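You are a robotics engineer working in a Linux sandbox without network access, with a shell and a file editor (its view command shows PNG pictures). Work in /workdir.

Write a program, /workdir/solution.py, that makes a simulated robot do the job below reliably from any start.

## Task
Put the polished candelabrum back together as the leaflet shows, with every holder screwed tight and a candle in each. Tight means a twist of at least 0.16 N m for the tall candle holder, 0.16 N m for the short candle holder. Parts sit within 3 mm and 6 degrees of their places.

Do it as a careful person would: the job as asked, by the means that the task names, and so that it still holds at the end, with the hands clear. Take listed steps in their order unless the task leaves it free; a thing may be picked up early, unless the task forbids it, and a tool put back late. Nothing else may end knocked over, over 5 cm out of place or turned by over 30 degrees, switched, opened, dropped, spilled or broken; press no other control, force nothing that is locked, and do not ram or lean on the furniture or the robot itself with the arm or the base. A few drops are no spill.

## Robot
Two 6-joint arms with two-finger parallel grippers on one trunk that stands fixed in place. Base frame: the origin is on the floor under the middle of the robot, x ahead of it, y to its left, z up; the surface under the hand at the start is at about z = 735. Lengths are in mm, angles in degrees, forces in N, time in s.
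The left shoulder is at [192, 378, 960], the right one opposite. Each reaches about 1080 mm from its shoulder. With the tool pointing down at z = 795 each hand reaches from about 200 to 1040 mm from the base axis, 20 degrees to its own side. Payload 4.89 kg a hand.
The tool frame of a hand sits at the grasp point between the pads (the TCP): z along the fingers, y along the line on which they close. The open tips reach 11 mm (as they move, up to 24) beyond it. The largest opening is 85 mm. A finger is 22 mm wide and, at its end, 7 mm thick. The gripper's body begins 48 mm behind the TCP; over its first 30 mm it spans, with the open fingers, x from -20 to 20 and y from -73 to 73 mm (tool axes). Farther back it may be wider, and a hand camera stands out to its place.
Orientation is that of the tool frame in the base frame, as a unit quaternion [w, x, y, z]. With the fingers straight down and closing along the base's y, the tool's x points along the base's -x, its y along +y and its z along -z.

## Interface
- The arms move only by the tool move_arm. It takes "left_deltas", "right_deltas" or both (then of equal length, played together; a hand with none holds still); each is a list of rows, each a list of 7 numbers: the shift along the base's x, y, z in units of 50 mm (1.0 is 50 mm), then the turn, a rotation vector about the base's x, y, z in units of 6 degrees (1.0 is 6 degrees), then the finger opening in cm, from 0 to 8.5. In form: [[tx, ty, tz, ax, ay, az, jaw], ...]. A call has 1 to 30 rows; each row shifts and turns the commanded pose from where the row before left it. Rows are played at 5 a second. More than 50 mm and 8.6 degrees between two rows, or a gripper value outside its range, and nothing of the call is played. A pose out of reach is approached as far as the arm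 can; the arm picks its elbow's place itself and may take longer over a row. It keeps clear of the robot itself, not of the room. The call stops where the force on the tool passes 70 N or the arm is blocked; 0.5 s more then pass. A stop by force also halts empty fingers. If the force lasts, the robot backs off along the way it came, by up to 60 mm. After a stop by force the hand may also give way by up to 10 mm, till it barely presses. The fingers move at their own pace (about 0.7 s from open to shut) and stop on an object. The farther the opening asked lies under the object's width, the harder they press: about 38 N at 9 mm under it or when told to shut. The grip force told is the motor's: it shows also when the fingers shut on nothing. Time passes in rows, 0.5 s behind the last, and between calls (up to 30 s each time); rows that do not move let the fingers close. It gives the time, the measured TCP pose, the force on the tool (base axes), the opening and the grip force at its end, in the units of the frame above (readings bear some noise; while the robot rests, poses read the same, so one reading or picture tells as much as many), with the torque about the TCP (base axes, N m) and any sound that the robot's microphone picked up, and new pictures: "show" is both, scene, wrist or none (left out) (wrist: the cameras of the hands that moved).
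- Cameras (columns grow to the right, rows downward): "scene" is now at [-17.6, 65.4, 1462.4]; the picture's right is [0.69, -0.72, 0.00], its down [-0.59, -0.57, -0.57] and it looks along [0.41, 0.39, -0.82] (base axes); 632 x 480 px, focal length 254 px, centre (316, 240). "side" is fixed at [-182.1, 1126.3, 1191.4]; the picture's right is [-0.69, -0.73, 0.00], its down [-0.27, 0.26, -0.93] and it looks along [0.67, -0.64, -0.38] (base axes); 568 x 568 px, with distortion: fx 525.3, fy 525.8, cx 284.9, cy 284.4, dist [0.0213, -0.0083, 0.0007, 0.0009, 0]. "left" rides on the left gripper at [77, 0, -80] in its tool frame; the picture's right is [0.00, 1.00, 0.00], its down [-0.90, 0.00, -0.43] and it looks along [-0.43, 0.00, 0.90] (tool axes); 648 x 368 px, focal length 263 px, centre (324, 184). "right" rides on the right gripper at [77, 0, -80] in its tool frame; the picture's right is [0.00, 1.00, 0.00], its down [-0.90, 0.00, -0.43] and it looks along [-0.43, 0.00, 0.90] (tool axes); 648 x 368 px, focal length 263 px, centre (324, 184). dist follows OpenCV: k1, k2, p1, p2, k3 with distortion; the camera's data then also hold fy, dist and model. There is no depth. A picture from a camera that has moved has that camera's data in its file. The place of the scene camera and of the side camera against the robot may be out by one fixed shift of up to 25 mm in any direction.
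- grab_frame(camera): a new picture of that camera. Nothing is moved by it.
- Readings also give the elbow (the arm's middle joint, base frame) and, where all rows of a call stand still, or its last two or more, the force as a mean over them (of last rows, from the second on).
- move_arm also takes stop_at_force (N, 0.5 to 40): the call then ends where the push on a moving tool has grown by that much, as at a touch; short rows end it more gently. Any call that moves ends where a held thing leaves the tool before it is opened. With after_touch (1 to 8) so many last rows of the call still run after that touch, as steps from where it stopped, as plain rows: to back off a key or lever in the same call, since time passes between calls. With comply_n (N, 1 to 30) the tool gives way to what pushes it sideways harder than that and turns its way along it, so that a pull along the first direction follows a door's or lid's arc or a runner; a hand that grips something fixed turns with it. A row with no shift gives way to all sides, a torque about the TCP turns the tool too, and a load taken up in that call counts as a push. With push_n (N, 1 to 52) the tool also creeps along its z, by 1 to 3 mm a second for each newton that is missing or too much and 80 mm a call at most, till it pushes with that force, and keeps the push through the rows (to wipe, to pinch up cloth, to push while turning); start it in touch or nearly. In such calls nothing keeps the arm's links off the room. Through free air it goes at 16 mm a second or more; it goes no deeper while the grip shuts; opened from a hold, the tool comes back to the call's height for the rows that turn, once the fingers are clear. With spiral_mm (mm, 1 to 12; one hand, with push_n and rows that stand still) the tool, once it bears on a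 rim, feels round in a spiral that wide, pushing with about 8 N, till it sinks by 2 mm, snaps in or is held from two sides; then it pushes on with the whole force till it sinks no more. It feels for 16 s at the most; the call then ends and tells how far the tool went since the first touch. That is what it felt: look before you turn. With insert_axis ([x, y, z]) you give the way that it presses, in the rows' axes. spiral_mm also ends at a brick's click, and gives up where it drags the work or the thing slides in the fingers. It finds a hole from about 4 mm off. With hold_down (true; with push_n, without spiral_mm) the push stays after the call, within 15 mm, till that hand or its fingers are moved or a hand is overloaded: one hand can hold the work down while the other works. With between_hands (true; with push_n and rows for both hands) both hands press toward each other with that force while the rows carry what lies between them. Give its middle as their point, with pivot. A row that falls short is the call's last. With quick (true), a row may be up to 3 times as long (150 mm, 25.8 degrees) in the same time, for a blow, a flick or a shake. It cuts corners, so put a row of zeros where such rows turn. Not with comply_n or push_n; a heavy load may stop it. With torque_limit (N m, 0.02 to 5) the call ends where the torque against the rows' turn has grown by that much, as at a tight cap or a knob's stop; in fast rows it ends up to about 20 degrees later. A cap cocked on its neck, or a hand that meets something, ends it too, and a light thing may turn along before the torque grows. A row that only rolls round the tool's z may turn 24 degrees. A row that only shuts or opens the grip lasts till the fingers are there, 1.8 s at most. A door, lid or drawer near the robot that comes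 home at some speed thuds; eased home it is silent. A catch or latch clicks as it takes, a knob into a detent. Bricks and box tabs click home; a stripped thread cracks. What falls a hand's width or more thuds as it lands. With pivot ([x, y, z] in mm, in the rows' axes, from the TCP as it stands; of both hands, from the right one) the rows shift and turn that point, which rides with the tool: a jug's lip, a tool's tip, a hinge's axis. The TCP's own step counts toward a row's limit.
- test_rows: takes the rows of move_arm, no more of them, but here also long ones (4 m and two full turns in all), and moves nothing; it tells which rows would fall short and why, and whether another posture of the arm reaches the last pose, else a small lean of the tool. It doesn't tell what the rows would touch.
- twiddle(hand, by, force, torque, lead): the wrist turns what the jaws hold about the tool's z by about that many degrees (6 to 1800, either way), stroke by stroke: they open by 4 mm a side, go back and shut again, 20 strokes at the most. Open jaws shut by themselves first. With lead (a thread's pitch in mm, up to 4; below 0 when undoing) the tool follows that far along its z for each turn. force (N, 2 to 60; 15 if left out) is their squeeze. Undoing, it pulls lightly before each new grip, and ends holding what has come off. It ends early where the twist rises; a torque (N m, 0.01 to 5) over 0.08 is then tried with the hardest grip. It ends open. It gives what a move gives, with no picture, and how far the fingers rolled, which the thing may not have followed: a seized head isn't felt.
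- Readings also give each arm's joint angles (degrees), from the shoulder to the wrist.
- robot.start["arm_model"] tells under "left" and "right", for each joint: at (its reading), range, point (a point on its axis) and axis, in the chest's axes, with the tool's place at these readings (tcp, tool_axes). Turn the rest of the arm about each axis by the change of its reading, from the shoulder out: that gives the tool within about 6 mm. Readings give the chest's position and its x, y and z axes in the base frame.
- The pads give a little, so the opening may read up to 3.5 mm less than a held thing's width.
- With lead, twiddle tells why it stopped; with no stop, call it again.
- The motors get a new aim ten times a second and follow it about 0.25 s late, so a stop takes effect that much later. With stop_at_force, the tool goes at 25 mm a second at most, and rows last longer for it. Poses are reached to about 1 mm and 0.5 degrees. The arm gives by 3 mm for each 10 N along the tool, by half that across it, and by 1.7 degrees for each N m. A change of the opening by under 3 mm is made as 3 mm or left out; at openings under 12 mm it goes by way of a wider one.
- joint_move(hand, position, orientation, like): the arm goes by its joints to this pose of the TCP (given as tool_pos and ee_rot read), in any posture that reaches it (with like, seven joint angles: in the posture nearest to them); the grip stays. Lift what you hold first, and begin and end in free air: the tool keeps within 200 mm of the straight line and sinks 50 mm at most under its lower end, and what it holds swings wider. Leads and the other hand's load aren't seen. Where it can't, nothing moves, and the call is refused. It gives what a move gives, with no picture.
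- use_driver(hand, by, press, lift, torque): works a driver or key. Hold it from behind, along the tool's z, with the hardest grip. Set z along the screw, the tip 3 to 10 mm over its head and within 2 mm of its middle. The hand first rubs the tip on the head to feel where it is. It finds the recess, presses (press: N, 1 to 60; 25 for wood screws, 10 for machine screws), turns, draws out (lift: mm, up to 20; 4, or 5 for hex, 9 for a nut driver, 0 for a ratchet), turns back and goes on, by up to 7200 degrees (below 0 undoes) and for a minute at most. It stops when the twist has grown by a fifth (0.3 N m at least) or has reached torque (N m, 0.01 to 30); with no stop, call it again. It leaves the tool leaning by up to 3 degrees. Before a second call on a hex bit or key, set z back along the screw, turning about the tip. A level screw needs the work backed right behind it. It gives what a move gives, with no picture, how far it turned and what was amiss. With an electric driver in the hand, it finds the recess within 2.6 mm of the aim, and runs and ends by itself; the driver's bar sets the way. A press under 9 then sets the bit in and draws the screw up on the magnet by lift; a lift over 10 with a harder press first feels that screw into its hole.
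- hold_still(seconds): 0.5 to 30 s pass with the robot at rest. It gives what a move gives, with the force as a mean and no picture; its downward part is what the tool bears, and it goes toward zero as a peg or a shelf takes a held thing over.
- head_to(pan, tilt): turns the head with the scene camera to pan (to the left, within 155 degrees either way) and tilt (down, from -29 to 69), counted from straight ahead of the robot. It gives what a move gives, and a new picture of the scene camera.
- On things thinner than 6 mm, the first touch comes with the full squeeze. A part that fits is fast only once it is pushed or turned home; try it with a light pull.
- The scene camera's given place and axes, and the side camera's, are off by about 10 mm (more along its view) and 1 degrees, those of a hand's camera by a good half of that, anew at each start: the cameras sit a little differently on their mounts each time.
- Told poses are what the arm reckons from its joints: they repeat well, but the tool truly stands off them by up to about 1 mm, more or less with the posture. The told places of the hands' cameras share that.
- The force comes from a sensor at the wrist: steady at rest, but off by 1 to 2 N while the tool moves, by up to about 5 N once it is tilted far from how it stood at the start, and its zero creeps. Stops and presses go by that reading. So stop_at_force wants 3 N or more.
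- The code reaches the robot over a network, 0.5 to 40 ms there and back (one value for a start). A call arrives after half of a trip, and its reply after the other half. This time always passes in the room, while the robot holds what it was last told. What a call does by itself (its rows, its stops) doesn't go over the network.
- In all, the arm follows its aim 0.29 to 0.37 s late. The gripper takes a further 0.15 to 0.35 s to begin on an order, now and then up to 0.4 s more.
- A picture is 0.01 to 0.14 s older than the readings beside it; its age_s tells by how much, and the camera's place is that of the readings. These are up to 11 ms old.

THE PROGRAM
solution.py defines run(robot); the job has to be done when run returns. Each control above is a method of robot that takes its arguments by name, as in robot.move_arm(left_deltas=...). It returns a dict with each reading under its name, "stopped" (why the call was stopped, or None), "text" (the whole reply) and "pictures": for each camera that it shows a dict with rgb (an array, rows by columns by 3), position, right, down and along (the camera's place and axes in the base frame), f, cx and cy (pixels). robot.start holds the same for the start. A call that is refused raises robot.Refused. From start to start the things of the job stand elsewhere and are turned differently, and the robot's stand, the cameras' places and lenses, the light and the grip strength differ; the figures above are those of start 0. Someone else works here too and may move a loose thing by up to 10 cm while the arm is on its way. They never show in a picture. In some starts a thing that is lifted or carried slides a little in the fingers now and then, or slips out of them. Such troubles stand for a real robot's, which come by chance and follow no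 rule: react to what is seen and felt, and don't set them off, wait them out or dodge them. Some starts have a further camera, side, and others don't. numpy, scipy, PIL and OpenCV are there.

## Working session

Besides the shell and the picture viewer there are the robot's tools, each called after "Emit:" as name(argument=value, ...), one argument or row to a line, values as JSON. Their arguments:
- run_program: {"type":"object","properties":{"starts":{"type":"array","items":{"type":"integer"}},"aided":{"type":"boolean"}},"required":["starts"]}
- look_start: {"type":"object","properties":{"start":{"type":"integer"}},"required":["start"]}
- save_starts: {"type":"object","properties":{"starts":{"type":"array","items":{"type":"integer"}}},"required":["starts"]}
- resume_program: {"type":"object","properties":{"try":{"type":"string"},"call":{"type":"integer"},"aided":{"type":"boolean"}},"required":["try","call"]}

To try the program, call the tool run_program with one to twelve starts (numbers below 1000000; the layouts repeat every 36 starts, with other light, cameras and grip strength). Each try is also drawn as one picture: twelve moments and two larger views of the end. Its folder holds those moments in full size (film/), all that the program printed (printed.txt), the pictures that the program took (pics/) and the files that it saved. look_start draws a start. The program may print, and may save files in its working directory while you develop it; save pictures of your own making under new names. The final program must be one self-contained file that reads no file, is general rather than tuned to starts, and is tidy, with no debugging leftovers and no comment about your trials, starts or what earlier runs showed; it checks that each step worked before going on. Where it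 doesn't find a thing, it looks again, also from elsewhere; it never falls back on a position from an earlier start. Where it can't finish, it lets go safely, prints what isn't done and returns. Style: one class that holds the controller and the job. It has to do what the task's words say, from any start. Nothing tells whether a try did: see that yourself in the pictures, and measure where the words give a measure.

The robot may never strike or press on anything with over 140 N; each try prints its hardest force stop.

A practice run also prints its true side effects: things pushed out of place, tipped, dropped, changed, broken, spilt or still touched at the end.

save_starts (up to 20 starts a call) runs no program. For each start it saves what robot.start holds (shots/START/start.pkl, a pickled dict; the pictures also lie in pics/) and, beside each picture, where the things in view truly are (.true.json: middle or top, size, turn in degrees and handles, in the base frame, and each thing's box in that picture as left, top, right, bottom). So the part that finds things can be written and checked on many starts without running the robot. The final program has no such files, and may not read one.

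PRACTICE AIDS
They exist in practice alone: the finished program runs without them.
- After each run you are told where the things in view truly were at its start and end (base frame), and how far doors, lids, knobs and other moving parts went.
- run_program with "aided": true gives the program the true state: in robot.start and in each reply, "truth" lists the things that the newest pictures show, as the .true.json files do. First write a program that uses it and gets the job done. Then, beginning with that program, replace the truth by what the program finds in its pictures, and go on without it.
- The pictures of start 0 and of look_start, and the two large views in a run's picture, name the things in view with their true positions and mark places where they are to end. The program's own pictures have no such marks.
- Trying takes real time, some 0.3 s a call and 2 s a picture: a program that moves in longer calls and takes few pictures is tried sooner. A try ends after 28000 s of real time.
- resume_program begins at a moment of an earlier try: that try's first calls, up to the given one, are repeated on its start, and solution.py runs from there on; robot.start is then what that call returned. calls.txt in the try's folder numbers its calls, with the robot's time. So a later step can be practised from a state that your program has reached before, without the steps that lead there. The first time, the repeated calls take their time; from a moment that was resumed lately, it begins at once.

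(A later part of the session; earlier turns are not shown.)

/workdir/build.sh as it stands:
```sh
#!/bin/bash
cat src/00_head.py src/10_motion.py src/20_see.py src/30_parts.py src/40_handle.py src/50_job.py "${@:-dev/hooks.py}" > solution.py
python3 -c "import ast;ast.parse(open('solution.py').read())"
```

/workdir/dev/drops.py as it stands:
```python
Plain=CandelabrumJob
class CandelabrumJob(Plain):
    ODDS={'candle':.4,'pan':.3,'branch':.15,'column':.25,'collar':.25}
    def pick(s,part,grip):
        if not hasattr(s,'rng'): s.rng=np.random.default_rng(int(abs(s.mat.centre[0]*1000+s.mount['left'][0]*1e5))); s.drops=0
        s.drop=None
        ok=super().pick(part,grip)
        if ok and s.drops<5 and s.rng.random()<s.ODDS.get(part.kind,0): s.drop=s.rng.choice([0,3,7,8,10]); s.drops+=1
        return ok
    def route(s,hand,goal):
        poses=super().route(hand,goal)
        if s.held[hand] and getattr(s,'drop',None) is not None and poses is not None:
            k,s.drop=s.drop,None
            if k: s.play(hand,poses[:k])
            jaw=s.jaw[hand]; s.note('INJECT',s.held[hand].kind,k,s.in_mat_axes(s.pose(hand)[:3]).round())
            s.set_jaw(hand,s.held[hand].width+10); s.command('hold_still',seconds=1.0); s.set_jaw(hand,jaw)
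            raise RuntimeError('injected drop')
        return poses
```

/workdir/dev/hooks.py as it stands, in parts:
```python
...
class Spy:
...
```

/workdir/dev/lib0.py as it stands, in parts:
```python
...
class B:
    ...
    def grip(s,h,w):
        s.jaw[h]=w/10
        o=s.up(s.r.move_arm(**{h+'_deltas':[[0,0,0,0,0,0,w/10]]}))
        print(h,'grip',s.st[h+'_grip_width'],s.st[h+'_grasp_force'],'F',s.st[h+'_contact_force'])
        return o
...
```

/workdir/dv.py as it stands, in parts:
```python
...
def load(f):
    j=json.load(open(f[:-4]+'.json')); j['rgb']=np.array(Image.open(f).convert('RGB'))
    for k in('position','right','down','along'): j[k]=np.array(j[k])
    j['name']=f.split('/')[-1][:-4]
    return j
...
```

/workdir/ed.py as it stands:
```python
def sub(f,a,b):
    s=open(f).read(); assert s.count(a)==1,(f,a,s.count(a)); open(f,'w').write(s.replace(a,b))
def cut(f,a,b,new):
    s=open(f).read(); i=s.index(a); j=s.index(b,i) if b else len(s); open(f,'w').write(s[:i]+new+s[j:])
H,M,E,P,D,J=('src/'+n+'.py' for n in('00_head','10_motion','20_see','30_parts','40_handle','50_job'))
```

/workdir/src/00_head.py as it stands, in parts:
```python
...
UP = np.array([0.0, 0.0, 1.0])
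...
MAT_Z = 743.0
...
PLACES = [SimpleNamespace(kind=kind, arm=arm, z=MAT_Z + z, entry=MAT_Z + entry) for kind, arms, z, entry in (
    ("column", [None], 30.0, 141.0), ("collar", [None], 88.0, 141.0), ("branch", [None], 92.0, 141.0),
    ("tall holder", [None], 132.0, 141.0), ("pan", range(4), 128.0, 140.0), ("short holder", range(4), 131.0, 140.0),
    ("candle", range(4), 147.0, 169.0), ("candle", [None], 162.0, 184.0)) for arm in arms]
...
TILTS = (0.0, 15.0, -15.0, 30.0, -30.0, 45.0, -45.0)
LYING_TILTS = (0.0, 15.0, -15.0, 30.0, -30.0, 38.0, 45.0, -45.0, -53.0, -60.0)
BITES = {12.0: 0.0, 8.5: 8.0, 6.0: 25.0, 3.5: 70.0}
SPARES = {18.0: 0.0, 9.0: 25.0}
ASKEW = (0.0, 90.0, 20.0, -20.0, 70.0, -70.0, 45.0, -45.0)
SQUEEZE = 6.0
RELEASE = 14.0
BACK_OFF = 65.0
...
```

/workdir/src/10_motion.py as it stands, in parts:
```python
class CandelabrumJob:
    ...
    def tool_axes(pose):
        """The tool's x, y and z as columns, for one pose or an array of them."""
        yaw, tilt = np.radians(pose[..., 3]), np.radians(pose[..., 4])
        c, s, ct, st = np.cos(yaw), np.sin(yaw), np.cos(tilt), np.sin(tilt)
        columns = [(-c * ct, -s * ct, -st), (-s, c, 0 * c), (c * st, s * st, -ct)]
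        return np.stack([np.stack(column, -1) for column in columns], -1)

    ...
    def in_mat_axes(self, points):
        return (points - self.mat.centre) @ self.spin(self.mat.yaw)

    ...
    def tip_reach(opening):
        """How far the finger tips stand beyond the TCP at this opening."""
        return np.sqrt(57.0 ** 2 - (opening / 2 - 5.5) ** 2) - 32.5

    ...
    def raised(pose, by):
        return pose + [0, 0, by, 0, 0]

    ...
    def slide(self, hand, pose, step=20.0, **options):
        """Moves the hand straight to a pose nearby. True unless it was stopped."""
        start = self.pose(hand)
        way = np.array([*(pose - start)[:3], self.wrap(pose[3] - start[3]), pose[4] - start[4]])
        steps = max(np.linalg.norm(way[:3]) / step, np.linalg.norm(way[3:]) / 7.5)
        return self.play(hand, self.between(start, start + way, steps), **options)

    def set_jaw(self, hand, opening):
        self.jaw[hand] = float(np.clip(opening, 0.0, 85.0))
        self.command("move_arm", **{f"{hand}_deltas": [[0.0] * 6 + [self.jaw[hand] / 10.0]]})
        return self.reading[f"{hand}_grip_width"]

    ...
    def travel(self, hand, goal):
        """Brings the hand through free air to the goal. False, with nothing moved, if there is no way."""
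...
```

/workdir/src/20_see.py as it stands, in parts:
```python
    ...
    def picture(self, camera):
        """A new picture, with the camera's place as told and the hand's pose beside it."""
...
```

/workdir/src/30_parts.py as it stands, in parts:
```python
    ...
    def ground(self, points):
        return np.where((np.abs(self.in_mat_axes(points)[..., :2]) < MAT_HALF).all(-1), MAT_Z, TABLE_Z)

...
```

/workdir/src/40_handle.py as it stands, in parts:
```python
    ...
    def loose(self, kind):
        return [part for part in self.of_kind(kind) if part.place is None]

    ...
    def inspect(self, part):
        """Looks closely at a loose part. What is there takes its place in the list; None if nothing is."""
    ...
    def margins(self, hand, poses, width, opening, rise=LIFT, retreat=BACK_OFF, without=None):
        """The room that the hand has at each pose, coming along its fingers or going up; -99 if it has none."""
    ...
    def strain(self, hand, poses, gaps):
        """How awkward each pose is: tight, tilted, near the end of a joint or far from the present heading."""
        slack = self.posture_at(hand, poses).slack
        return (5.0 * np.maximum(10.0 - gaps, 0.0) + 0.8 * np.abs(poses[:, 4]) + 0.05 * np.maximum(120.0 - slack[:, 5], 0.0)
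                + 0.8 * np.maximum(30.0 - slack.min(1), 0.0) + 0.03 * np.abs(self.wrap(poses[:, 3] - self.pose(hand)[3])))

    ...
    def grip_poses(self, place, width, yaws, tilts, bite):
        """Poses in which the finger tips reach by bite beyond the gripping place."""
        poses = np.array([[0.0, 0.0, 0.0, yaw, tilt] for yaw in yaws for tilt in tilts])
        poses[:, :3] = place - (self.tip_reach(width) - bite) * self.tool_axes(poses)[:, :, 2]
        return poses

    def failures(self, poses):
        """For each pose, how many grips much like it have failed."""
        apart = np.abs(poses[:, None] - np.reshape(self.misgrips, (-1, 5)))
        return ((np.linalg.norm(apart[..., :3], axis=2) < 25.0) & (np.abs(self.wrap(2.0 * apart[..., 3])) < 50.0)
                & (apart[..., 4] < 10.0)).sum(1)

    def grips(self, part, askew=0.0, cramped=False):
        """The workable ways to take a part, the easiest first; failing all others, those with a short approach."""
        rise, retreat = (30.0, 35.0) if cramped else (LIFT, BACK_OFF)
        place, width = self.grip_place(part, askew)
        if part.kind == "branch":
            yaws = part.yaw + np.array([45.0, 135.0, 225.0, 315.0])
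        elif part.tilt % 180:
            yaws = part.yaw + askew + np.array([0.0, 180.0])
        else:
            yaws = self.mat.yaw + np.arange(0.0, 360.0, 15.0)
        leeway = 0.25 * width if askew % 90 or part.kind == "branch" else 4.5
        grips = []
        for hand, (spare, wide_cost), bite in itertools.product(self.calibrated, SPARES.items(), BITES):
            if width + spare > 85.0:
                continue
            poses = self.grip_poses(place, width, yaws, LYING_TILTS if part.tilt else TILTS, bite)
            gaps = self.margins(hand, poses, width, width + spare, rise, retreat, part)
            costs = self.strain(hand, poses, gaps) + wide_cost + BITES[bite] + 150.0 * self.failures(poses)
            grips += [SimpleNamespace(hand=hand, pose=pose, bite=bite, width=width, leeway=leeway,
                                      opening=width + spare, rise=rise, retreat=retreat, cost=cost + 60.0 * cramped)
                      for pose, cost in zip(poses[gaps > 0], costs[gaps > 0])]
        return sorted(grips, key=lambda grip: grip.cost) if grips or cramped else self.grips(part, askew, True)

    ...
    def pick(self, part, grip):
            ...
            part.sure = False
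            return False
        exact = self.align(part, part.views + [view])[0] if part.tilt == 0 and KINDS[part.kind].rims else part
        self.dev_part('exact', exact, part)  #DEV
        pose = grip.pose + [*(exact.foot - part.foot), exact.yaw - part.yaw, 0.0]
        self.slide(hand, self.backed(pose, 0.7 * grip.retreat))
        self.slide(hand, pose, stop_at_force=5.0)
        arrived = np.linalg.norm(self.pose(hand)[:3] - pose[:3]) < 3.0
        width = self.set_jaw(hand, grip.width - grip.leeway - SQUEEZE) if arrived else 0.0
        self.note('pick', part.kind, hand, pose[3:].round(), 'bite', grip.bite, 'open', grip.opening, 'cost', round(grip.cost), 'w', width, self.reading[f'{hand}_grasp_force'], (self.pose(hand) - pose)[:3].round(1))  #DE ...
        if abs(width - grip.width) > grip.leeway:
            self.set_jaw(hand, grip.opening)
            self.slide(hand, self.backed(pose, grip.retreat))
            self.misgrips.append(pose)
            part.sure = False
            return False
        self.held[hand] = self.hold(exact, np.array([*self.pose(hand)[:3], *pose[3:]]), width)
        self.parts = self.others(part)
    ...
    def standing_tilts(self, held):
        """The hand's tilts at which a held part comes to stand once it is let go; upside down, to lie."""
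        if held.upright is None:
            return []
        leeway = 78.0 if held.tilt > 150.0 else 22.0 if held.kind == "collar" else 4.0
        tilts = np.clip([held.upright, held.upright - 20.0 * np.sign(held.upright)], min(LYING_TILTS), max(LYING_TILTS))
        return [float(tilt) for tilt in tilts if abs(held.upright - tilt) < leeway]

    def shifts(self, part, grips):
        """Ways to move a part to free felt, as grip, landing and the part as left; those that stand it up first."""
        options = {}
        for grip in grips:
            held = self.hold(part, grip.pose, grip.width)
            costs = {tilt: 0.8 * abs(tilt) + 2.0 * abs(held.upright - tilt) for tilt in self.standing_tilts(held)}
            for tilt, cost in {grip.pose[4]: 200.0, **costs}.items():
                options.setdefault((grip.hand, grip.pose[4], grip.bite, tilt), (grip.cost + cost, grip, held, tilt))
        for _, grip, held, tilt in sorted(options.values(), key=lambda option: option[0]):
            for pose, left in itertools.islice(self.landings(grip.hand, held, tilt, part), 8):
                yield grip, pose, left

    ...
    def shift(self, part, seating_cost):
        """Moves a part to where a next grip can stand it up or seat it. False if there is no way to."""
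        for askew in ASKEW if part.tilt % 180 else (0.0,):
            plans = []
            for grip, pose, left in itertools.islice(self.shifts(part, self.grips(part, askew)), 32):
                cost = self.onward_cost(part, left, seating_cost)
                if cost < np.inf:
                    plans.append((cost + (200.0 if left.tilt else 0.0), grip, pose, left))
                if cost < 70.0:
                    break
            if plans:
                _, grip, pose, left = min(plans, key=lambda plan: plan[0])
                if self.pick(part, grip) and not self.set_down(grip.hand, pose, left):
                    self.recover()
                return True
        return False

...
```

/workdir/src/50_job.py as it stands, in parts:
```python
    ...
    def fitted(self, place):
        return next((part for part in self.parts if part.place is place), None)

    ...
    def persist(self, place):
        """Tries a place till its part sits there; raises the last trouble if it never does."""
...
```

Emit:
run_program(
  starts=[721,723,724,729,766,731],
  aided=true,
)

```text
start 721: the program ran to its end; ended at 979 s after 373 calls; force stops 0; side effects: none; picture: runs/033_start721/film.png
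truly, at the start (base frame, mm): fluted column middle [691.0, -73.0, 772.0], turned 75.0 degrees; round collar middle [863.0, -12.0, 753.0], turned -29.0 degrees; candelabrum branch middle [1002.0, 161.0, 766.0], turned -90.0 degrees; drip pan middle [564.0, -52.0, 758.0], turned -135.0 degrees; drip pan middle [503.0, -112.0, 758.0], turned -135.0 degrees; drip pan middle [624.0, -112.0, 758.0], turned -135.0 degrees; drip pan middle [564.0, -172.0, 758.0], turned -135.0 degrees; ivory candle middle [776.0, -144.0, 793.0], turned -135.0 degrees; ivory candle middle [733.0, -186.0, 793.0], turned -135.0 degrees; ivory candle middle [691.0, -228.0, 793.0], turned -135.0 degrees; ivory candle middle [648.0, -271.0, 793.0], turned -135.0 degrees; ivory candle middle [606.0, -313.0, 793.0], turned -135.0 degrees; tall candle holder middle [735.0, 172.0, 756.0], turned -141.0 degrees; short candle holder middle [829.0, 214.0, 762.0], turned -45.0 degrees; short candle holder middle [882.0, 267.0, 762.0], turned -45.0 degrees; short candle holder middle [947.0, 374.0, 758.0], turned 34.0 degrees
truly, at the end (base frame, mm): fluted column middle [759.0, 16.0, 802.0], turned 75.0 degrees; round collar middle [759.0, 16.0, 841.0], turned -15.0 degrees; candelabrum branch middle [759.0, 16.0, 858.0], turned -45.0 degrees; drip pan middle [823.0, 81.0, 876.0], turned -135.0 degrees; drip pan middle [694.0, -49.0, 876.0], turned -135.0 degrees; drip pan middle [648.0, -66.0, 748.0], turned 29.0 degrees; drip pan middle [694.0, 82.0, 876.0], turned -165.0 degrees; ivory candle middle [776.0, -143.0, 793.0], turned -135.0 degrees; ivory candle middle [733.0, -186.0, 793.0], turned -135.0 degrees; ivory candle middle [691.0, -228.0, 793.0], turned -135.0 degrees; ivory candle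 middle [648.0, -271.0, 793.0], turned -135.0 degrees; ivory candle middle [606.0, -313.0, 793.0], turned -135.0 degrees; tall candle holder middle [758.0, 16.0, 901.0], turned -29.0 degrees; short candle holder middle [829.0, 214.0, 762.0], turned -45.0 degrees; short candle holder middle [882.0, 267.0, 762.0], turned -45.0 degrees; short candle holder middle [949.0, 372.0, 757.0], turned -4.0 degrees
Stopped: there is no way to take the pan.
Not done: pan, short holder, short holder, short holder, short holder, candle, candle, candle, candle, candle.
fitted 7 troubles 9 searches 3 spirals 0 heard 2 cpu 112

start 723: the program ran to its end; ended at 1577 s after 655 calls; force stops 0; side effects: none; picture: runs/033_start723/film.png
truly, at the start (base frame, mm): fluted column middle [626.0, 141.0, 772.0], turned 90.0 degrees; round collar middle [628.0, -292.0, 753.0], turned 85.0 degrees; candelabrum branch middle [909.0, 146.0, 766.0], turned 144.0 degrees; drip pan middle [458.0, -87.0, 758.0], turned -135.0 degrees; drip pan middle [397.0, -147.0, 758.0], turned -135.0 degrees; drip pan middle [518.0, -147.0, 758.0], turned -135.0 degrees; drip pan middle [458.0, -207.0, 758.0], turned -135.0 degrees; ivory candle middle [670.0, -179.0, 793.0], turned -135.0 degrees; ivory candle middle [627.0, -221.0, 793.0], turned -135.0 degrees; ivory candle middle [585.0, -264.0, 793.0], turned -135.0 degrees; ivory candle middle [542.0, -306.0, 793.0], turned -135.0 degrees; ivory candle middle [500.0, -348.0, 793.0], turned -135.0 degrees; tall candle holder middle [801.0, -201.0, 749.0], turned 50.0 degrees; short candle holder middle [763.0, 62.0, 758.0], turned 37.0 degrees; short candle holder middle [776.0, 232.0, 762.0], turned -45.0 degrees; short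 candle holder middle [780.0, 331.0, 754.0], turned 148.0 degrees
truly, at the end (base frame, mm): fluted column middle [653.0, -19.0, 802.0], turned 90.0 degrees; round collar middle [653.0, -19.0, 841.0], turned 100.0 degrees; candelabrum branch middle [652.0, -19.0, 858.0], turned 135.0 degrees; drip pan middle [587.0, 47.0, 876.0], turned -135.0 degrees; drip pan middle [509.0, -243.0, 748.0], turned 69.0 degrees; drip pan middle [717.0, 45.0, 876.0], turned -136.0 degrees; drip pan middle [587.0, -84.0, 876.0], turned -135.0 degrees; ivory candle middle [670.0, -179.0, 793.0], turned -135.0 degrees; ivory candle middle [627.0, -221.0, 793.0], turned -135.0 degrees; ivory candle middle [585.0, -263.0, 793.0], turned -135.0 degrees; ivory candle middle [545.0, -210.0, 793.0], turned -111.0 degrees; ivory candle middle [500.0, -348.0, 793.0], turned -135.0 degrees; tall candle holder middle [652.0, -19.0, 901.0], turned -117.0 degrees; short candle holder middle [850.0, -25.0, 762.0], turned 149.0 degrees; short candle holder middle [776.0, 232.0, 762.0], turned -45.0 degrees; short candle holder middle [780.0, 331.0, 754.0], turned 148.0 degrees
Stopped: the pan was not caught.
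Not done: pan, short holder, short holder, short holder, short holder, candle, candle, candle, candle, candle.
fitted 7 troubles 8 searches 8 spirals 0 heard 3 cpu 172

start 724: the program ran to its end; ended at 2591 s after 919 calls; force stops 0; side effects: none; picture: runs/033_start724/film.png
truly, at the start (base frame, mm): fluted column middle [858.0, 57.0, 772.0], turned 3.0 degrees; round collar middle [730.0, 50.0, 753.0], turned -90.0 degrees; candelabrum branch middle [1080.0, 120.0, 766.0], turned 37.0 degrees; drip pan middle [599.0, -87.0, 758.0], turned -135.0 degrees; drip pan middle [539.0, -147.0, 758.0], turned -135.0 degrees; drip pan middle [659.0, -147.0, 758.0], turned -135.0 degrees; drip pan middle [599.0, -207.0, 758.0], turned -135.0 degrees; ivory candle middle [811.0, -179.0, 793.0], turned -135.0 degrees; ivory candle middle [769.0, -221.0, 793.0], turned -135.0 degrees; ivory candle middle [726.0, -264.0, 793.0], turned -135.0 degrees; ivory candle middle [684.0, -306.0, 793.0], turned -135.0 degrees; ivory candle middle [641.0, -349.0, 793.0], turned -135.0 degrees; tall candle holder middle [757.0, 148.0, 752.0], turned 144.0 degrees; short candle holder middle [833.0, 148.0, 758.0], turned 130.0 degrees; short candle holder middle [935.0, 192.0, 758.0], turned 155.0 degrees; short candle holder middle [921.0, 283.0, 758.0], turned 115.0 degrees
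truly, at the end (base frame, mm): fluted column middle [793.0, -19.0, 802.0], turned 168.0 degrees; round collar middle [794.0, -20.0, 841.0], turned -106.0 degrees; candelabrum branch middle [793.0, -19.0, 858.0], turned 45.0 degrees; drip pan middle [728.0, 46.0, 876.0], turned -135.0 degrees; drip pan middle [858.0, -83.0, 876.0], turned -134.0 degrees; drip pan middle [858.0, 46.0, 876.0], turned -173.0 degrees; drip pan middle [728.0, -84.0, 876.0], turned -135.0 degrees; ivory candle middle [858.0, 45.0, 940.0], turned -135.0 degrees; ivory candle middle [728.0, 46.0, 940.0], turned -135.0 degrees; ivory candle middle [727.0, -85.0, 940.0], turned -142.0 degrees; ivory candle middle [857.0, -84.0, 940.0], turned -136.0 degrees; ivory candle middle [793.0, -20.0, 955.0], turned -134.0 degrees; tall candle holder middle [793.0, -19.0, 901.0], turned 19.0 degrees; short candle holder middle [858.0, 46.0, 893.0], turned 36.0 degrees; short candle holder middle [728.0, -84.0, 893.0], turned 53.0 degrees; short candle holder middle [728.0, 46.0, 893.0], turned 37.0 degrees
The candelabrum is put together.
fitted 17 troubles 7 searches 7 spirals 0 heard 2 cpu 218

start 729: the program ran to its end; ended at 1034 s after 386 calls; force stops 0; side effects: none; picture: runs/033_start729/film.png
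truly, at the start (base frame, mm): fluted column middle [610.0, 15.0, 772.0], turned 135.0 degrees; round collar middle [640.0, -78.0, 753.0], turned -148.0 degrees; candelabrum branch middle [1026.0, 87.0, 766.0], turned -35.0 degrees; drip pan middle [528.0, -87.0, 758.0], turned -135.0 degrees; drip pan middle [468.0, -147.0, 758.0], turned -135.0 degrees; drip pan middle [588.0, -147.0, 758.0], turned -135.0 degrees; drip pan middle [528.0, -207.0, 758.0], turned -135.0 degrees; ivory candle middle [740.0, -179.0, 793.0], turned -135.0 degrees; ivory candle middle [698.0, -221.0, 793.0], turned -135.0 degrees; ivory candle middle [655.0, -264.0, 793.0], turned -135.0 degrees; ivory candle middle [613.0, -306.0, 793.0], turned -135.0 degrees; ivory candle middle [571.0, -349.0, 793.0], turned -135.0 degrees; tall candle holder middle [499.0, -28.0, 753.0], turned 135.0 degrees; short candle holder middle [778.0, 189.0, 758.0], turned 126.0 degrees; short candle holder middle [846.0, 231.0, 762.0], turned -45.0 degrees; short candle holder middle [901.0, 309.0, 758.0], turned -117.0 degrees
truly, at the end (base frame, mm): fluted column middle [723.0, -19.0, 802.0], turned 136.0 degrees; round collar middle [723.0, -19.0, 841.0], turned -143.0 degrees; candelabrum branch middle [723.0, -19.0, 858.0], turned -45.0 degrees; drip pan middle [788.0, 45.0, 876.0], turned -134.0 degrees; drip pan middle [658.0, -85.0, 876.0], turned -135.0 degrees; drip pan middle [545.0, -133.0, 748.0], turned -26.0 degrees; drip pan middle [659.0, 46.0, 876.0], turned -135.0 degrees; ivory candle middle [740.0, -179.0, 793.0], turned -135.0 degrees; ivory candle middle [698.0, -221.0, 793.0], turned -135.0 degrees; ivory candle middle [656.0, -264.0, 793.0], turned -135.0 degrees; ivory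 candle middle [613.0, -306.0, 793.0], turned -135.0 degrees; ivory candle middle [571.0, -349.0, 793.0], turned -135.0 degrees; tall candle holder middle [723.0, -20.0, 901.0], turned 122.0 degrees; short candle holder middle [779.0, 190.0, 758.0], turned 66.0 degrees; short candle holder middle [846.0, 231.0, 762.0], turned -45.0 degrees; short candle holder middle [900.0, 309.0, 758.0], turned -175.0 degrees
Stopped: there is no way to take the pan.
Not done: pan, short holder, short holder, short holder, short holder, candle, candle, candle, candle, candle.
fitted 7 troubles 9 searches 3 spirals 0 heard 1 cpu 165

start 766: the program ran to its end; ended at 2821 s after 1043 calls; force stops 0; side effects: none; picture: runs/033_start766/film.png
truly, at the start (base frame, mm): fluted column middle [671.0, -163.0, 772.0], turned 116.0 degrees; round collar middle [666.0, 127.0, 749.0], turned 48.0 degrees; candelabrum branch middle [970.0, 44.0, 766.0], turned 75.0 degrees; drip pan middle [528.0, -87.0, 758.0], turned -135.0 degrees; drip pan middle [468.0, -147.0, 758.0], turned -135.0 degrees; drip pan middle [588.0, -147.0, 758.0], turned -135.0 degrees; drip pan middle [528.0, -207.0, 758.0], turned -135.0 degrees; ivory candle middle [740.0, -179.0, 793.0], turned -135.0 degrees; ivory candle middle [698.0, -221.0, 793.0], turned -135.0 degrees; ivory candle middle [656.0, -263.0, 793.0], turned -135.0 degrees; ivory candle middle [613.0, -306.0, 793.0], turned -135.0 degrees; ivory candle middle [571.0, -348.0, 793.0], turned -135.0 degrees; tall candle holder middle [788.0, -147.0, 757.0], turned -24.0 degrees; short candle holder middle [754.0, 148.0, 758.0], turned -163.0 degrees; short candle holder middle [886.0, 201.0, 758.0], turned 26.0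 degrees; short candle holder middle [879.0, 316.0, 758.0], turned -150.0 degrees
truly, at the end (base frame, mm): fluted column middle [723.0, -20.0, 802.0], turned 116.0 degrees; round collar middle [723.0, -20.0, 841.0], turned 93.0 degrees; candelabrum branch middle [723.0, -20.0, 858.0], turned 135.0 degrees; drip pan middle [658.0, 45.0, 876.0], turned -135.0 degrees; drip pan middle [788.0, -85.0, 876.0], turned -136.0 degrees; drip pan middle [788.0, 45.0, 876.0], turned -135.0 degrees; drip pan middle [658.0, -85.0, 876.0], turned -135.0 degrees; ivory candle middle [744.0, -80.0, 804.0], turned -44.0 degrees; ivory candle middle [788.0, 45.0, 940.0], turned -135.0 degrees; ivory candle middle [657.0, 45.0, 940.0], turned -135.0 degrees; ivory candle middle [658.0, -85.0, 940.0], turned -135.0 degrees; ivory candle middle [788.0, -85.0, 940.0], turned -135.0 degrees; tall candle holder middle [723.0, -20.0, 901.0], turned 56.0 degrees; short candle holder middle [788.0, 45.0, 893.0], turned 162.0 degrees; short candle holder middle [658.0, -85.0, 893.0], turned 88.0 degrees; short candle holder middle [788.0, -85.0, 893.0], turned 57.0 degrees
Stopped: no candle is to be found.
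Not done: candle.
fitted 16 troubles 8 searches 25 spirals 0 heard 2 cpu 209

start 731: the program ran to its end; ended at 2079 s after 707 calls; force stops 0; side effects: none; picture: runs/033_start731/film.png
truly, at the start (base frame, mm): fluted column middle [884.0, -41.0, 772.0], turned -47.0 degrees; round collar middle [629.0, 178.0, 745.0], turned -46.0 degrees; candelabrum branch middle [1032.0, 150.0, 766.0], turned 42.0 degrees; drip pan middle [528.0, -16.0, 758.0], turned -135.0 degrees; drip pan middle [468.0, -76.0, 758.0], turned -135.0 degrees; drip pan middle [588.0, -76.0, 758.0], turned -135.0 degrees; drip pan middle [528.0, -136.0, 758.0], turned -135.0 degrees; ivory candle middle [740.0, -108.0, 793.0], turned -135.0 degrees; ivory candle middle [698.0, -150.0, 793.0], turned -135.0 degrees; ivory candle middle [656.0, -193.0, 793.0], turned -135.0 degrees; ivory candle middle [613.0, -235.0, 793.0], turned -135.0 degrees; ivory candle middle [571.0, -278.0, 793.0], turned -135.0 degrees; tall candle holder middle [667.0, -51.0, 757.0], turned 171.0 degrees; short candle holder middle [752.0, 230.0, 758.0], turned 125.0 degrees; short candle holder middle [846.0, 302.0, 762.0], turned -45.0 degrees; short candle holder middle [899.0, 355.0, 762.0], turned -45.0 degrees
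truly, at the end (base frame, mm): fluted column middle [723.0, 49.0, 802.0], turned -48.0 degrees; round collar middle [722.0, 50.0, 841.0], turned -48.0 degrees; candelabrum branch middle [722.0, 49.0, 858.0], turned 44.0 degrees; drip pan middle [658.0, 115.0, 876.0], turned -136.0 degrees; drip pan middle [785.0, -17.0, 876.0], turned -136.0 degrees; drip pan middle [789.0, 113.0, 876.0], turned -136.0 degrees; drip pan middle [655.0, -15.0, 876.0], turned -136.0 degrees; ivory candle middle [789.0, 113.0, 940.0], turned -135.0 degrees; ivory candle middle [658.0, 115.0, 940.0], turned -135.0 degrees; ivory candle middle [722.0, 49.0, 955.0], turned -68.0 degrees; ivory candle middle [656.0, -15.0, 940.0], turned -135.0 degrees; ivory candle middle [786.0, -17.0, 940.0], turned -136.0 degrees; tall candle holder middle [722.0, 50.0, 901.0], turned 77.0 degrees; short candle holder middle [655.0, -14.0, 893.0], turned 111.0 degrees; short candle holder middle [788.0, 113.0, 893.0], turned -85.0 degrees; short candle holder middle [658.0, 116.0, 893.0], turned -84.0 degrees
The candelabrum is put together.
fitted 17 troubles 3 searches 3 spirals 0 heard 1 cpu 176
```

```bash
cd /workdir; for s in 721 723 724 729 766 731; do echo "== $s"; grep -h "INJECT\|TROUBLE\|inspect pan.*t [1-9]\|inspect candle.*t [1-9]\|set down pan\|set down candle\|inspect None" runs/033_start$s/log.txt | grep -v "injected drop" | cut -c1-150 | awk '{k=$0; sub(/^[^]]*]/,"",k); if (!(k in s)) print; s[k]=1}' | head -14; done
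```

```text
== 721
[529 #183 p55] INJECT pan 7 [ -39. -125. 1008.]
[682 #246 p74] INJECT pan 8 [ -69. -126.  929.]
[806 #305 p93] INJECT pan 0 [-115. -271.  841.]
[904 #352 p109] inspect pan [ -44. -135.  748.] t 180 y 45 d [1.4 1.  0. ] g 1328 930 m 0.86 err [1.7 0.8 0. ] t180
[904 #352 p109] TROUBLE there is no way to take the pan
[918 #356 p111] inspect pan [ -45. -135.  748.] t 180 y 45 d [-0.3  0.   0. ] g 1339 937 m 0.86 err [1.5 0.8 0. ] t180
[931 #360 p113] inspect pan [ -45. -135.  748.] t 180 y 45 d [0.  0.3 0. ] g 1334 934 m 0.86 err [1.5 1.  0. ] t180
[945 #364 p115] inspect pan [ -45. -135.  748.] t 180 y 45 d [0.3 0.  0. ] g 1330 931 m 0.85 err [1.7 1.  0. ] t180
[958 #368 p117] inspect pan [ -45. -135.  748.] t 180 y 45 d [-0.3 -0.2  0. ] g 1330 931 m 0.85 err [1.5 0.8 0. ] t180
[972 #372 p119] inspect pan [ -44. -135.  748.] t 180 y 45 d [0.3 0.  0. ] g 1337 936 m 0.86 err [1.7 0.8 0. ] t180
== 723
[361 #157 p45] INJECT branch 10 [ 25.  86. 945.]
[935 #370 p108] INJECT pan 0 [ -31. -184.  840.]
[1168 #477 p141] INJECT pan 10 [ -27. -165.  942.]
[1255 #516 p153] INJECT pan 7 [  39. -240.  948.]
[1316 #543 p162] inspect pan [  31. -261.  748.] t 180 y 45 d [-8.  -1.8  0. ] g 1229 860 m 0.75 err [0.1 0.2 0. ] t180
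[1367 #564 p167] inspect pan [  31. -261.  748.] t 180 y 45 d [0.2 0.  0. ] g 1350 945 m 0.81 err [0.4 0.2 0. ] t180
[1397 #577 p170] INJECT candle 10 [  35. -211.  900.]
[1475 #615 p182] TROUBLE the pan was not caught
== 724
[161 #65 p25] TROUBLE the right hand was stopped on its way
[228 #95 p35] INJECT column 0 [ 58. 179. 837.]
[447 #193 p60] INJECT collar 3 [-98.  10. 890.]
[522 #229 p72] TROUBLE the collar slipped out or got caught
[989 #383 p111] INJECT pan 8 [ -41. -119. 1035.]
[1129 #444 p130] INJECT pan 0 [-115. -186.  841.]
[1298 #525 p156] INJECT pan 0 [-116. -271.  841.]
== 729
[120 #50 p22] inspect None column [-130.  -56.  772.]
[602 #218 p67] INJECT pan 3 [ -34. -164.  895.]
[698 #258 p79] INJECT pan 8 [ -36. -154.  960.]
[821 #309 p95] inspect pan [ -70. -206.  748.] t 180 y 45 d [  4.7 -13.    0. ] g 1287 901 m 0.76 err [ 0.5 -0.5  0. ] t180
[865 #317 p99] TROUBLE there is no way to take the pan
[986 #365 p115] inspect pan [ -71. -206.  748.] t 180 y 45 d [-0.3  0.3  0. ] g 1369 958 m 0.84 err [ 0.2 -0.2  0. ] t180
[994 #369 p117] inspect pan [ -71. -206.  748.] t 180 y 45 d [0. 0. 0.] g 1356 950 m 0.82 err [ 0.2 -0.2  0. ] t180
[1003 #373 p119] inspect pan [ -71. -206.  748.] t 180 y 45 d [0. 0. 0.] g 1360 952 m 0.83 err [ 0.2 -0.2  0. ] t180
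[1011 #377 p121] inspect pan [ -71. -206.  748.] t 180 y 45 d [0.3 0.  0. ] g 1364 955 m 0.83 err [ 0.5 -0.2  0. ] t180
[1019 #381 p123] inspect pan [ -71. -206.  748.] t 180 y 45 d [0. 0. 0.] g 1363 954 m 0.83 err [ 0.5 -0.2  0. ] t180
[1028 #385 p125] inspect pan [ -71. -206.  748.] t 180 y 45 d [0. 0. 0.] g 1360 952 m 0.83 err [ 0.5 -0.2  0. ] t180
== 766
[240 #106 p35] INJECT collar 10 [   5. -132.  914.]
[1759 #559 p140] INJECT candle 8 [  15.  -31. 1023.]
[2090 #719 p196] TROUBLE no candle is to be found
== 731
[619 #218 p65] INJECT pan 0 [-116. -187.  841.]
[1765 #557 p148] INJECT candle 0 [  99. -222.  883.]
[1841 #595 p160] INJECT candle 10 [   6. -138. 1020.]
[1980 #664 p183] inspect candle [  22. -201.  754.] t 90 y -58 d [1.6 6.6 0. ] g 1411 705 m 0.46 err [-0.6 -1.   0.5] t91
[2007 #675 p184] set down candle 0 [ -20. -365.  793.] [  0. -60.] dz -0.6
```

```bash
cd /workdir; ls dev; cat st.py | head -20; ls runs/033_start729/*.pkl; for f in dev/*; do case $f in *hooks.py|*drops.py) ;; *) echo "# $f"; head -c 900 $f;; esac; done | tail -40
```

```text
collect.py
drops.py
e1.py
e10.py
e11.py
e2.py
e3.py
e4.py
e5.py
e6.py
e7.py
e8.py
e9.py
hooks.py
lib0.py
import re,glob,sys,numpy as np
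np.set_printoptions(precision=2,suppress=True,linewidth=200)
roll=[];tw=[];sits={};loc=[];touch={};pull=[];insp={};still=[]
for f in sorted(sum((glob.glob(f'runs/{a}*/log.txt') for a in sys.argv[1:]),[])):
    kind=None; r=0
    for l in open(f):
        t=l.split('] ',1)[-1].strip()
        if t.startswith('====='): kind=t.split()[1]; r=0; last=None
        if t.startswith('twiddle'): r+=float(re.search(r'(-?[\d.]+) dz',t).group(1))
        if t.startswith('twist'): a=t.split(); roll.append(r); tw.append(abs(float(a[2])-float(a[1])))
        if t.startswith('touch'): last=float(t.split('[')[1].split()[0])
        if t.startswith('pull'): pull.append((last,*map(float,t.split()[1:3])))
        if t.startswith('placed'): touch.setdefault(kind,[]).append(last)
        if t.startswith('sits'): sits.setdefault(kind+t.split()[0][4:],[]).append(float(t.split()[-1]))
        if t.startswith('locate'): loc.append(float(t.split()[-1]))
        if t.startswith('still'): still.append(tuple(map(float,t.split()[-2:])))
q=lambda a:np.percentile(a,[0,5,50,95,100],axis=0).round(2).T.tolist()
print('roll',len(roll),q(roll),'twist',q(tw)); print('locate',q(loc)); print('pull',q(pull))
for k in sits: print(k,'sits',q(sits[k]),'left',q(touch.get(k,[0])))
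s=np.array(still); print('still',q(s[:,0]),q(s[:,0]-s[:,1]))
runs/033_start729/state221.pkl
runs/033_start729/state261.pkl
runs/033_start729/state317.pkl
runs/033_start729/state365.pkl
runs/033_start729/state369.pkl
runs/033_start729/state373.pkl
runs/033_start729/state377.pkl
runs/033_start729/state381.pkl
runs/033_start729/state385.pkl
runs/033_start729/survey.pkl
        o=b.up(robot.move_arm(right_deltas=[[0,0,0,0,0,3/6,1.5]])); print(o['right_moment'],o['right_joint angles'][-1],tr(robot,h,'tall','branch'))
# dev/e9.py
def standup(b,h,c,az,t0,zc,dest,yaw2,name):
    R=down(az,-45); z=R[:,2]; tcp=c-z*14
    b.go(h,tcp+[0,0,120],R,jaw=50); b.go(h,tcp+[0,0,40],R); b.pic(h)
    show(b.go(h,tcp,R,stop_at_force=4),h)
    show(b.grip(h,18),h); b.pic(h)
    b.go(h,tcp+[0,0,100],R)
    R2=down(yaw2,t0-45); z2=R2[:,2]; c2=np.array([*dest,743+zc])
    b.go(h,tcp+[0,0,100],down(yaw2,-45))
    b.go(h,c2-z2*14+[0,0,60],R2); b.go(h,c2-z2*14+[0,0,15],R2); b.pic(h)
    show(b.go(h,c2-z2*14+[0,0,-8],R2,stop_at_force=3),h)
    b.grip(h,50); b.pic(h)
    b.go(h,b.pos(h)-z2*60)
    b.go(h,[*dest,850],down(yaw2)); p=b.r.grab_frame(camera=h)
    t=min(truth(p,name),key=lambda t:np.hypot(t['centre'][0]-dest[0],t['centre'][1]-dest[1])); print(t)
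    return t['centre']
def tr(robot,h,*names):
    o=robot.grab_frame(camera=h)
    for n in names: print('   T',n,[(t['centre'],t.get('yaw'),t.get('tilt')) for t in truth(o,n)])
def r# dev/lib0.py
import numpy as np, cv2, pickle
from scipy.spatial.transform import Rotation as Rot
def unit(v):
    v=np.asarray(v,float); return v/np.linalg.norm(v)
def down(yaw=0,tilt=0):
    R=np.diag([-1.,1,-1])
    return Rot.from_euler('z',yaw,degrees=True).as_matrix()@Rot.from_euler('y',-tilt,degrees=True).as_matrix()@R
class B:
    def __init__(s,robot):
        s.r=robot; s.st=dict(robot.start); s.jaw={h:min(8.5,s.st[h+'_grip_width']/10) for h in('left','right')}; s.n=0
    def up(s,o):
        s.st.update(o); return o
    def pos(s,h): return np.array(s.st[h+'_tool_pos'])
    def rot(s,h):
        w,x,y,z=s.st[h+'_ee_rot']; return Rot.from_quat([x,y,z,w]).as_matrix()
    def rows(s,h,p,R,step=45,astep=8):
        d=np.asarray(p,float)-s.pos(h); rv=np.degrees(Rot.from_matrix(R@s.rot(h).T).as_rotvec())
        n=int(max(1,np.ceil(np.linalg.norm(d)/step),np.ceil(np.linalg.norm(rv)/astep)))
     
```

```bash
cd /workdir; cat > dev/res.py <<'E'
def resume(robot,f):
    import pickle
    st=pickle.load(open(f,'rb')); spy=Spy(robot); spy.start={**st['reading'],**robot.start}
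    np.set_printoptions(precision=2,suppress=True,linewidth=200)
    J=CandelabrumJob(spy); r=J.reading; vars(J).update(st); J.reading=r
    for p in J.parts:
        if p.place: p.place=next(q for q in PLACES if (q.kind,q.arm)==(p.place.kind,p.place.arm))
    return J
def tru(J,h,name,near):
    J.picture(h); ts=[t for t in J.robot.truth if name in t['name']]
    t=min(ts,key=lambda t:np.linalg.norm(near-t['centre']),default=None); return t and (J.in_mat_axes(np.array(t['centre'])).round(1),t['tilt'])
E
cat > dev/x1.py <<'E'
def run(robot):
    J=resume(robot,'/workdir/runs/033_start729/state317.pkl'); h='right'
    p=J.loose('pan')[0]
    for tilt,yaw in ((0,0),(30,0),(-45,0),(45,0)):
        p=J.inspect(p); print('pan',J.in_mat_axes(p.middle),p.tilt)
        if p.tilt!=180: break
        pose=np.array([0,0,0,J.mat.yaw+yaw,tilt],float); A=J.tool_axes(pose)
        corner=np.array([11*np.sign(tilt),0,J.tip_reach(50)]); pose[:3]=[*p.middle[:2],MAT_Z]-A@corner
        J.set_jaw(h,56); print('travel',J.travel(h,J.raised(pose,50)))
        J.slide(h,J.raised(pose,12)); J.slide(h,J.raised(pose,-5),2.,stop_at_force=3.); print(' touch',J.pose(h)-pose,J.reading[h+'_contact_force'])
        w=J.set_jaw(h,40); print(' w',w,J.reading[h+'_grasp_force'],J.reading[h+'_contact_force'],J.pose(h)-pose)
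        ok=J.slide(h,J.raised(J.pose(h),25),5.); print(' lifted',ok,J.reading[h+'_grip_width'],tru(J,h,'pan',p.middle))
        J.slide(h,J.raised(pose,2),5.); J.set_jaw(h,60); J.slide(h,J.raised(pose,50))
E
./build.sh dev/hooks.py dev/res.py dev/x1.py
```

```text
(no output)
```

Emit:
resume_program(
  try="033_start729",
  call=317,
  aided=true,
)

```text
start 729: the program ran to its end; ended at 965 s after 56 calls; force stops 0; side effects: none; picture: runs/034_start729/film.png
truly, at the start (base frame, mm): fluted column middle [610.0, 15.0, 772.0], turned 135.0 degrees; round collar middle [640.0, -78.0, 753.0], turned -148.0 degrees; candelabrum branch middle [1026.0, 87.0, 766.0], turned -35.0 degrees; drip pan middle [528.0, -87.0, 758.0], turned -135.0 degrees; drip pan middle [468.0, -147.0, 758.0], turned -135.0 degrees; drip pan middle [588.0, -147.0, 758.0], turned -135.0 degrees; drip pan middle [528.0, -207.0, 758.0], turned -135.0 degrees; ivory candle middle [740.0, -179.0, 793.0], turned -135.0 degrees; ivory candle middle [698.0, -221.0, 793.0], turned -135.0 degrees; ivory candle middle [655.0, -264.0, 793.0], turned -135.0 degrees; ivory candle middle [613.0, -306.0, 793.0], turned -135.0 degrees; ivory candle middle [571.0, -349.0, 793.0], turned -135.0 degrees; tall candle holder middle [499.0, -28.0, 753.0], turned 135.0 degrees; short candle holder middle [778.0, 189.0, 758.0], turned 126.0 degrees; short candle holder middle [846.0, 231.0, 762.0], turned -45.0 degrees; short candle holder middle [901.0, 309.0, 758.0], turned -117.0 degrees
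truly, at the end (base frame, mm): fluted column middle [723.0, -19.0, 802.0], turned 136.0 degrees; round collar middle [723.0, -19.0, 841.0], turned -143.0 degrees; candelabrum branch middle [723.0, -19.0, 858.0], turned -45.0 degrees; drip pan middle [788.0, 45.0, 876.0], turned -134.0 degrees; drip pan middle [468.0, -147.0, 758.0], turned -135.0 degrees; drip pan middle [548.0, -132.0, 748.0], turned -29.0 degrees; drip pan middle [528.0, -207.0, 758.0], turned -135.0 degrees; ivory candle middle [740.0, -179.0, 793.0], turned -135.0 degrees; ivory candle middle [698.0, -221.0, 793.0], turned -135.0 degrees; ivory candle middle [656.0, -264.0, 793.0], turned -135.0 degrees; ivory candle middle [613.0, -306.0, 793.0], turned -135.0 degrees; ivory candle middle [571.0, -349.0, 793.0], turned -135.0 degrees; tall candle holder middle [723.0, -20.0, 901.0], turned 122.0 degrees; short candle holder middle [779.0, 190.0, 758.0], turned 66.0 degrees; short candle holder middle [846.0, 231.0, 762.0], turned -45.0 degrees; short candle holder middle [900.0, 309.0, 758.0], turned -175.0 degrees
pan [ -70.6  -206.02  748.  ] 180
travel True
 touch [-0.22 -0.07 -1.16 -0.18  0.24] [-0.6, 0.7, 0.4]
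 w 48.7 37.0 [0.2, 1.0, 2.7] [-0.62  0.33  0.24 -0.18  0.26]
 lifted True 48.7 (array([ -71.8, -206.9,  771. ]), 180)
pan [ -70.62 -205.34  748.  ] 180
travel True
 touch [ 0.02  0.53 -1.04 -0.04  0.1 ] [-0.5, 0.7, 0.8]
 w 48.5 31.2 [-1.3, 0.9, 3.3] [-0.18  0.73  0.26 -0.04  0.1 ]
 lifted True 48.5 (array([ -71.1, -204.8,  771. ]), 180)
pan [ -69.45 -205.14  748.  ] 180
travel True
 touch [ 0.51  0.35 -0.87 -0.02 -0.14] [-0.1, 0.6, 0.5]
 w 48.5 33.1 [-0.1, -0.9, 2.2] [0.81 0.25 0.23 0.08 0.08]
 lifted True 48.5 (array([ -71.1, -204.8,  772. ]), 180)
pan [ -69.69 -203.94  748.  ] 180
travel True
 touch [ 0.19  0.27 -0.87 -0.04  0.04] [0.1, 1.3, 0.4]
 w 48.5 34.1 [-0.3, 1.6, 2.9] [-0.31  0.07  0.33 -0.04  0.04]
 lifted True 48.5 (array([ -69.7, -203.4,  772. ]), 180)
```

```bash
cd /workdir; cat > e8.py <<'E'
from ed import *
cut(D,'''        grips = []
        for hand, (spare''','''        return sorted(grips''','''        flush = part.kind == "pan" and part.tilt == 180
        bites = {0.0: 0.0} if flush else BITES
        grips = []
        for hand, (spare, wide_cost), bite in itertools.product(self.calibrated, SPARES.items(), bites):
            if width + spare > 85.0:
                continue
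            poses = self.grip_poses(place, width, yaws, LYING_TILTS if part.tilt else TILTS, bite)
            if flush:
                poses[:, :3] += 3.0 * UP - FINGER_HALF * np.sign(poses[:, 4:]) * self.tool_axes(poses)[:, :, 0]
            gaps = self.margins(hand, poses, width, width + spare, rise, retreat, part)
            costs = self.strain(hand, poses, gaps) + wide_cost + bites[bite] + 150.0 * self.failures(poses)
            grips += [SimpleNamespace(hand=hand, pose=pose, bite=bite, width=width, leeway=leeway, flush=flush,
                                      opening=width + spare, rise=rise, retreat=retreat, cost=cost + 60.0 * cramped)
                      for pose, cost in zip(poses[gaps > 0], costs[gaps > 0])]
''')
sub(D,'''        """The workable ways to take a part, the easiest first; failing all others, those with a short approach."""
''','''        """The workable ways to take a part, the easiest first; failing all others, those with a short approach.

        An overturned pan is pinched by its rim, with the fingers' lowest corners flush on the ground.
        """
''')
sub(D,'''        width = self.set_jaw(hand, grip.width - grip.leeway - SQUEEZE) if arrived else 0.0
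''','''        if arrived and grip.flush:
            self.set_jaw(hand, grip.width + 6.0)
            self.slide(hand, self.raised(pose, -9.0), 2.0, stop_at_force=3.0)
        width = self.set_jaw(hand, grip.width - grip.leeway - SQUEEZE) if arrived else 0.0
''')
sub(H,'SQUEEZE = 6.0\n','FINGER_HALF = 11.0\nSQUEEZE = 6.0\n')
sub(D,'''        """The hand's tilts at which a held part comes to stand once it is let go; upside down, to lie."""''',
'''        """The hand's tilts at which a held part comes to stand once it is let go; if it is upside down, to tip over."""''')
sub(D,"leeway = 78.0 if held.tilt > 150.0","leeway = 84.0 if held.tilt > 150.0")
sub(D,"{grip.pose[4]: 200.0, **costs}","{grip.pose[4]: 200.0 + part.tilt, **costs}")
sub(D,"(cost + (200.0 if left.tilt else 0.0), grip","(cost + 2.0 * left.tilt, grip")
E
python3 e8.py; cat > dev/x1.py <<'E'
def run(robot):
    J=resume(robot,'/workdir/runs/033_start729/state317.pkl')
    try: J.persist(next(p for p in PLACES if not J.fitted(p)))
    finally: print(''.join(l[:170]+'\n' for l in open('log.txt').read().splitlines()[:25] if not 'still' in l))
E
./build.sh dev/hooks.py dev/res.py dev/x1.py
```

```text
(no output)
```

Emit:
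resume_program(
  try="033_start729",
  call=317,
  aided=true,
)

```text
start 729: the program ran to its end; ended at 910 s after 22 calls; force stops 0; side effects: none; picture: runs/035_start729/film.png
truly, at the start (base frame, mm): fluted column middle [610.0, 15.0, 772.0], turned 135.0 degrees; round collar middle [640.0, -78.0, 753.0], turned -148.0 degrees; candelabrum branch middle [1026.0, 87.0, 766.0], turned -35.0 degrees; drip pan middle [528.0, -87.0, 758.0], turned -135.0 degrees; drip pan middle [468.0, -147.0, 758.0], turned -135.0 degrees; drip pan middle [588.0, -147.0, 758.0], turned -135.0 degrees; drip pan middle [528.0, -207.0, 758.0], turned -135.0 degrees; ivory candle middle [740.0, -179.0, 793.0], turned -135.0 degrees; ivory candle middle [698.0, -221.0, 793.0], turned -135.0 degrees; ivory candle middle [655.0, -264.0, 793.0], turned -135.0 degrees; ivory candle middle [613.0, -306.0, 793.0], turned -135.0 degrees; ivory candle middle [571.0, -349.0, 793.0], turned -135.0 degrees; tall candle holder middle [499.0, -28.0, 753.0], turned 135.0 degrees; short candle holder middle [778.0, 189.0, 758.0], turned 126.0 degrees; short candle holder middle [846.0, 231.0, 762.0], turned -45.0 degrees; short candle holder middle [901.0, 309.0, 758.0], turned -117.0 degrees
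truly, at the end (base frame, mm): fluted column middle [723.0, -19.0, 802.0], turned 136.0 degrees; round collar middle [723.0, -19.0, 841.0], turned -143.0 degrees; candelabrum branch middle [723.0, -19.0, 858.0], turned -45.0 degrees; drip pan middle [788.0, 45.0, 876.0], turned -134.0 degrees; drip pan middle [468.0, -147.0, 758.0], turned -135.0 degrees; drip pan middle [545.0, -133.0, 748.0], turned -26.0 degrees; drip pan middle [659.0, 46.0, 876.0], turned -144.0 degrees; ivory candle middle [740.0, -179.0, 793.0], turned -135.0 degrees; ivory candle middle [698.0, -221.0, 793.0], turned -135.0 degrees; ivory candle middle [656.0, -264.0, 793.0], turned -135.0 degrees; ivory candle middle [613.0, -306.0, 793.0], turned -135.0 degrees; ivory candle middle [571.0, -349.0, 793.0], turned -135.0 degrees; tall candle holder middle [723.0, -20.0, 901.0], turned 122.0 degrees; short candle holder middle [779.0, 190.0, 758.0], turned 66.0 degrees; short candle holder middle [846.0, 231.0, 762.0], turned -45.0 degrees; short candle holder middle [900.0, 309.0, 758.0], turned -175.0 degrees
[865 #0 p-1] ===== pan 1
[872 #4 p1] inspect pan [ -30. -270.  758.] t 0 y 45 d [ 0.  -0.3  0. ] g 1758 2068 m 0.83 err [ 0.7 -0.5  0. ] t0
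[886 #8 p3] locate right [2.2 0.9 0. ] 0.0 0.59
[891 #11 p4] exact pan [ -30. -270.  758.] t 0 y 45 d [-0.3  0.3  0. ] g 0 0 m 0.0 err [ 0.4 -0.2  0. ] t0
[896 #14 p4] pick pan right [15.  0.] bite 12.0 open 67.7 cost 1 w 49.7 37.9 [ 0.3  0.4 -0. ]
[904 #18 p5] hover right [15.  0.] foot [ 0.4 -0.  18.1] snap [-2.5  0.8 -0. ] 0.43 err [-0.2 -0.4 -1.6] t2
[906 #19 p5]   touch True left [-1.4  0.6 -0. ] [-1.0, 0.4, 1.1] 49.2
[910 #21 p5] placed pan [-117.    0.  876.] t 0 y 45 d [0. 0. 0.] g 0 0 m 0.0 err [  0.5  -0.2 -38. ] t2
[910 #22 p6]   sits pan 0.73
```

```bash
cd /workdir; cat > dev/x1.py <<'E'
def run(robot):
    J=resume(robot,'/workdir/runs/033_start729/state317.pkl')
    J.parts=[p for p in J.parts if p.kind!='pan' or p.place or p.tilt]
    try: J.persist(next(p for p in PLACES if not J.fitted(p)))
    finally: print(''.join(l[:150]+'\n' for l in open('log.txt').read().splitlines()[:25] if not 'still' in l))
E
./build.sh dev/hooks.py dev/res.py dev/x1.py
```

```text
(no output)
```

```bash
cd /workdir; sed -i "s/^    J.parts=\[p for p in J.parts if p.kind!='pan'.*/    J.easiest=lambda kind:max(J.loose(kind),key=lambda p:(p.tilt,p.z is None))/" dev/x1.py; ./build.sh dev/hooks.py dev/res.py dev/x1.py
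```

```text
(no output)
```

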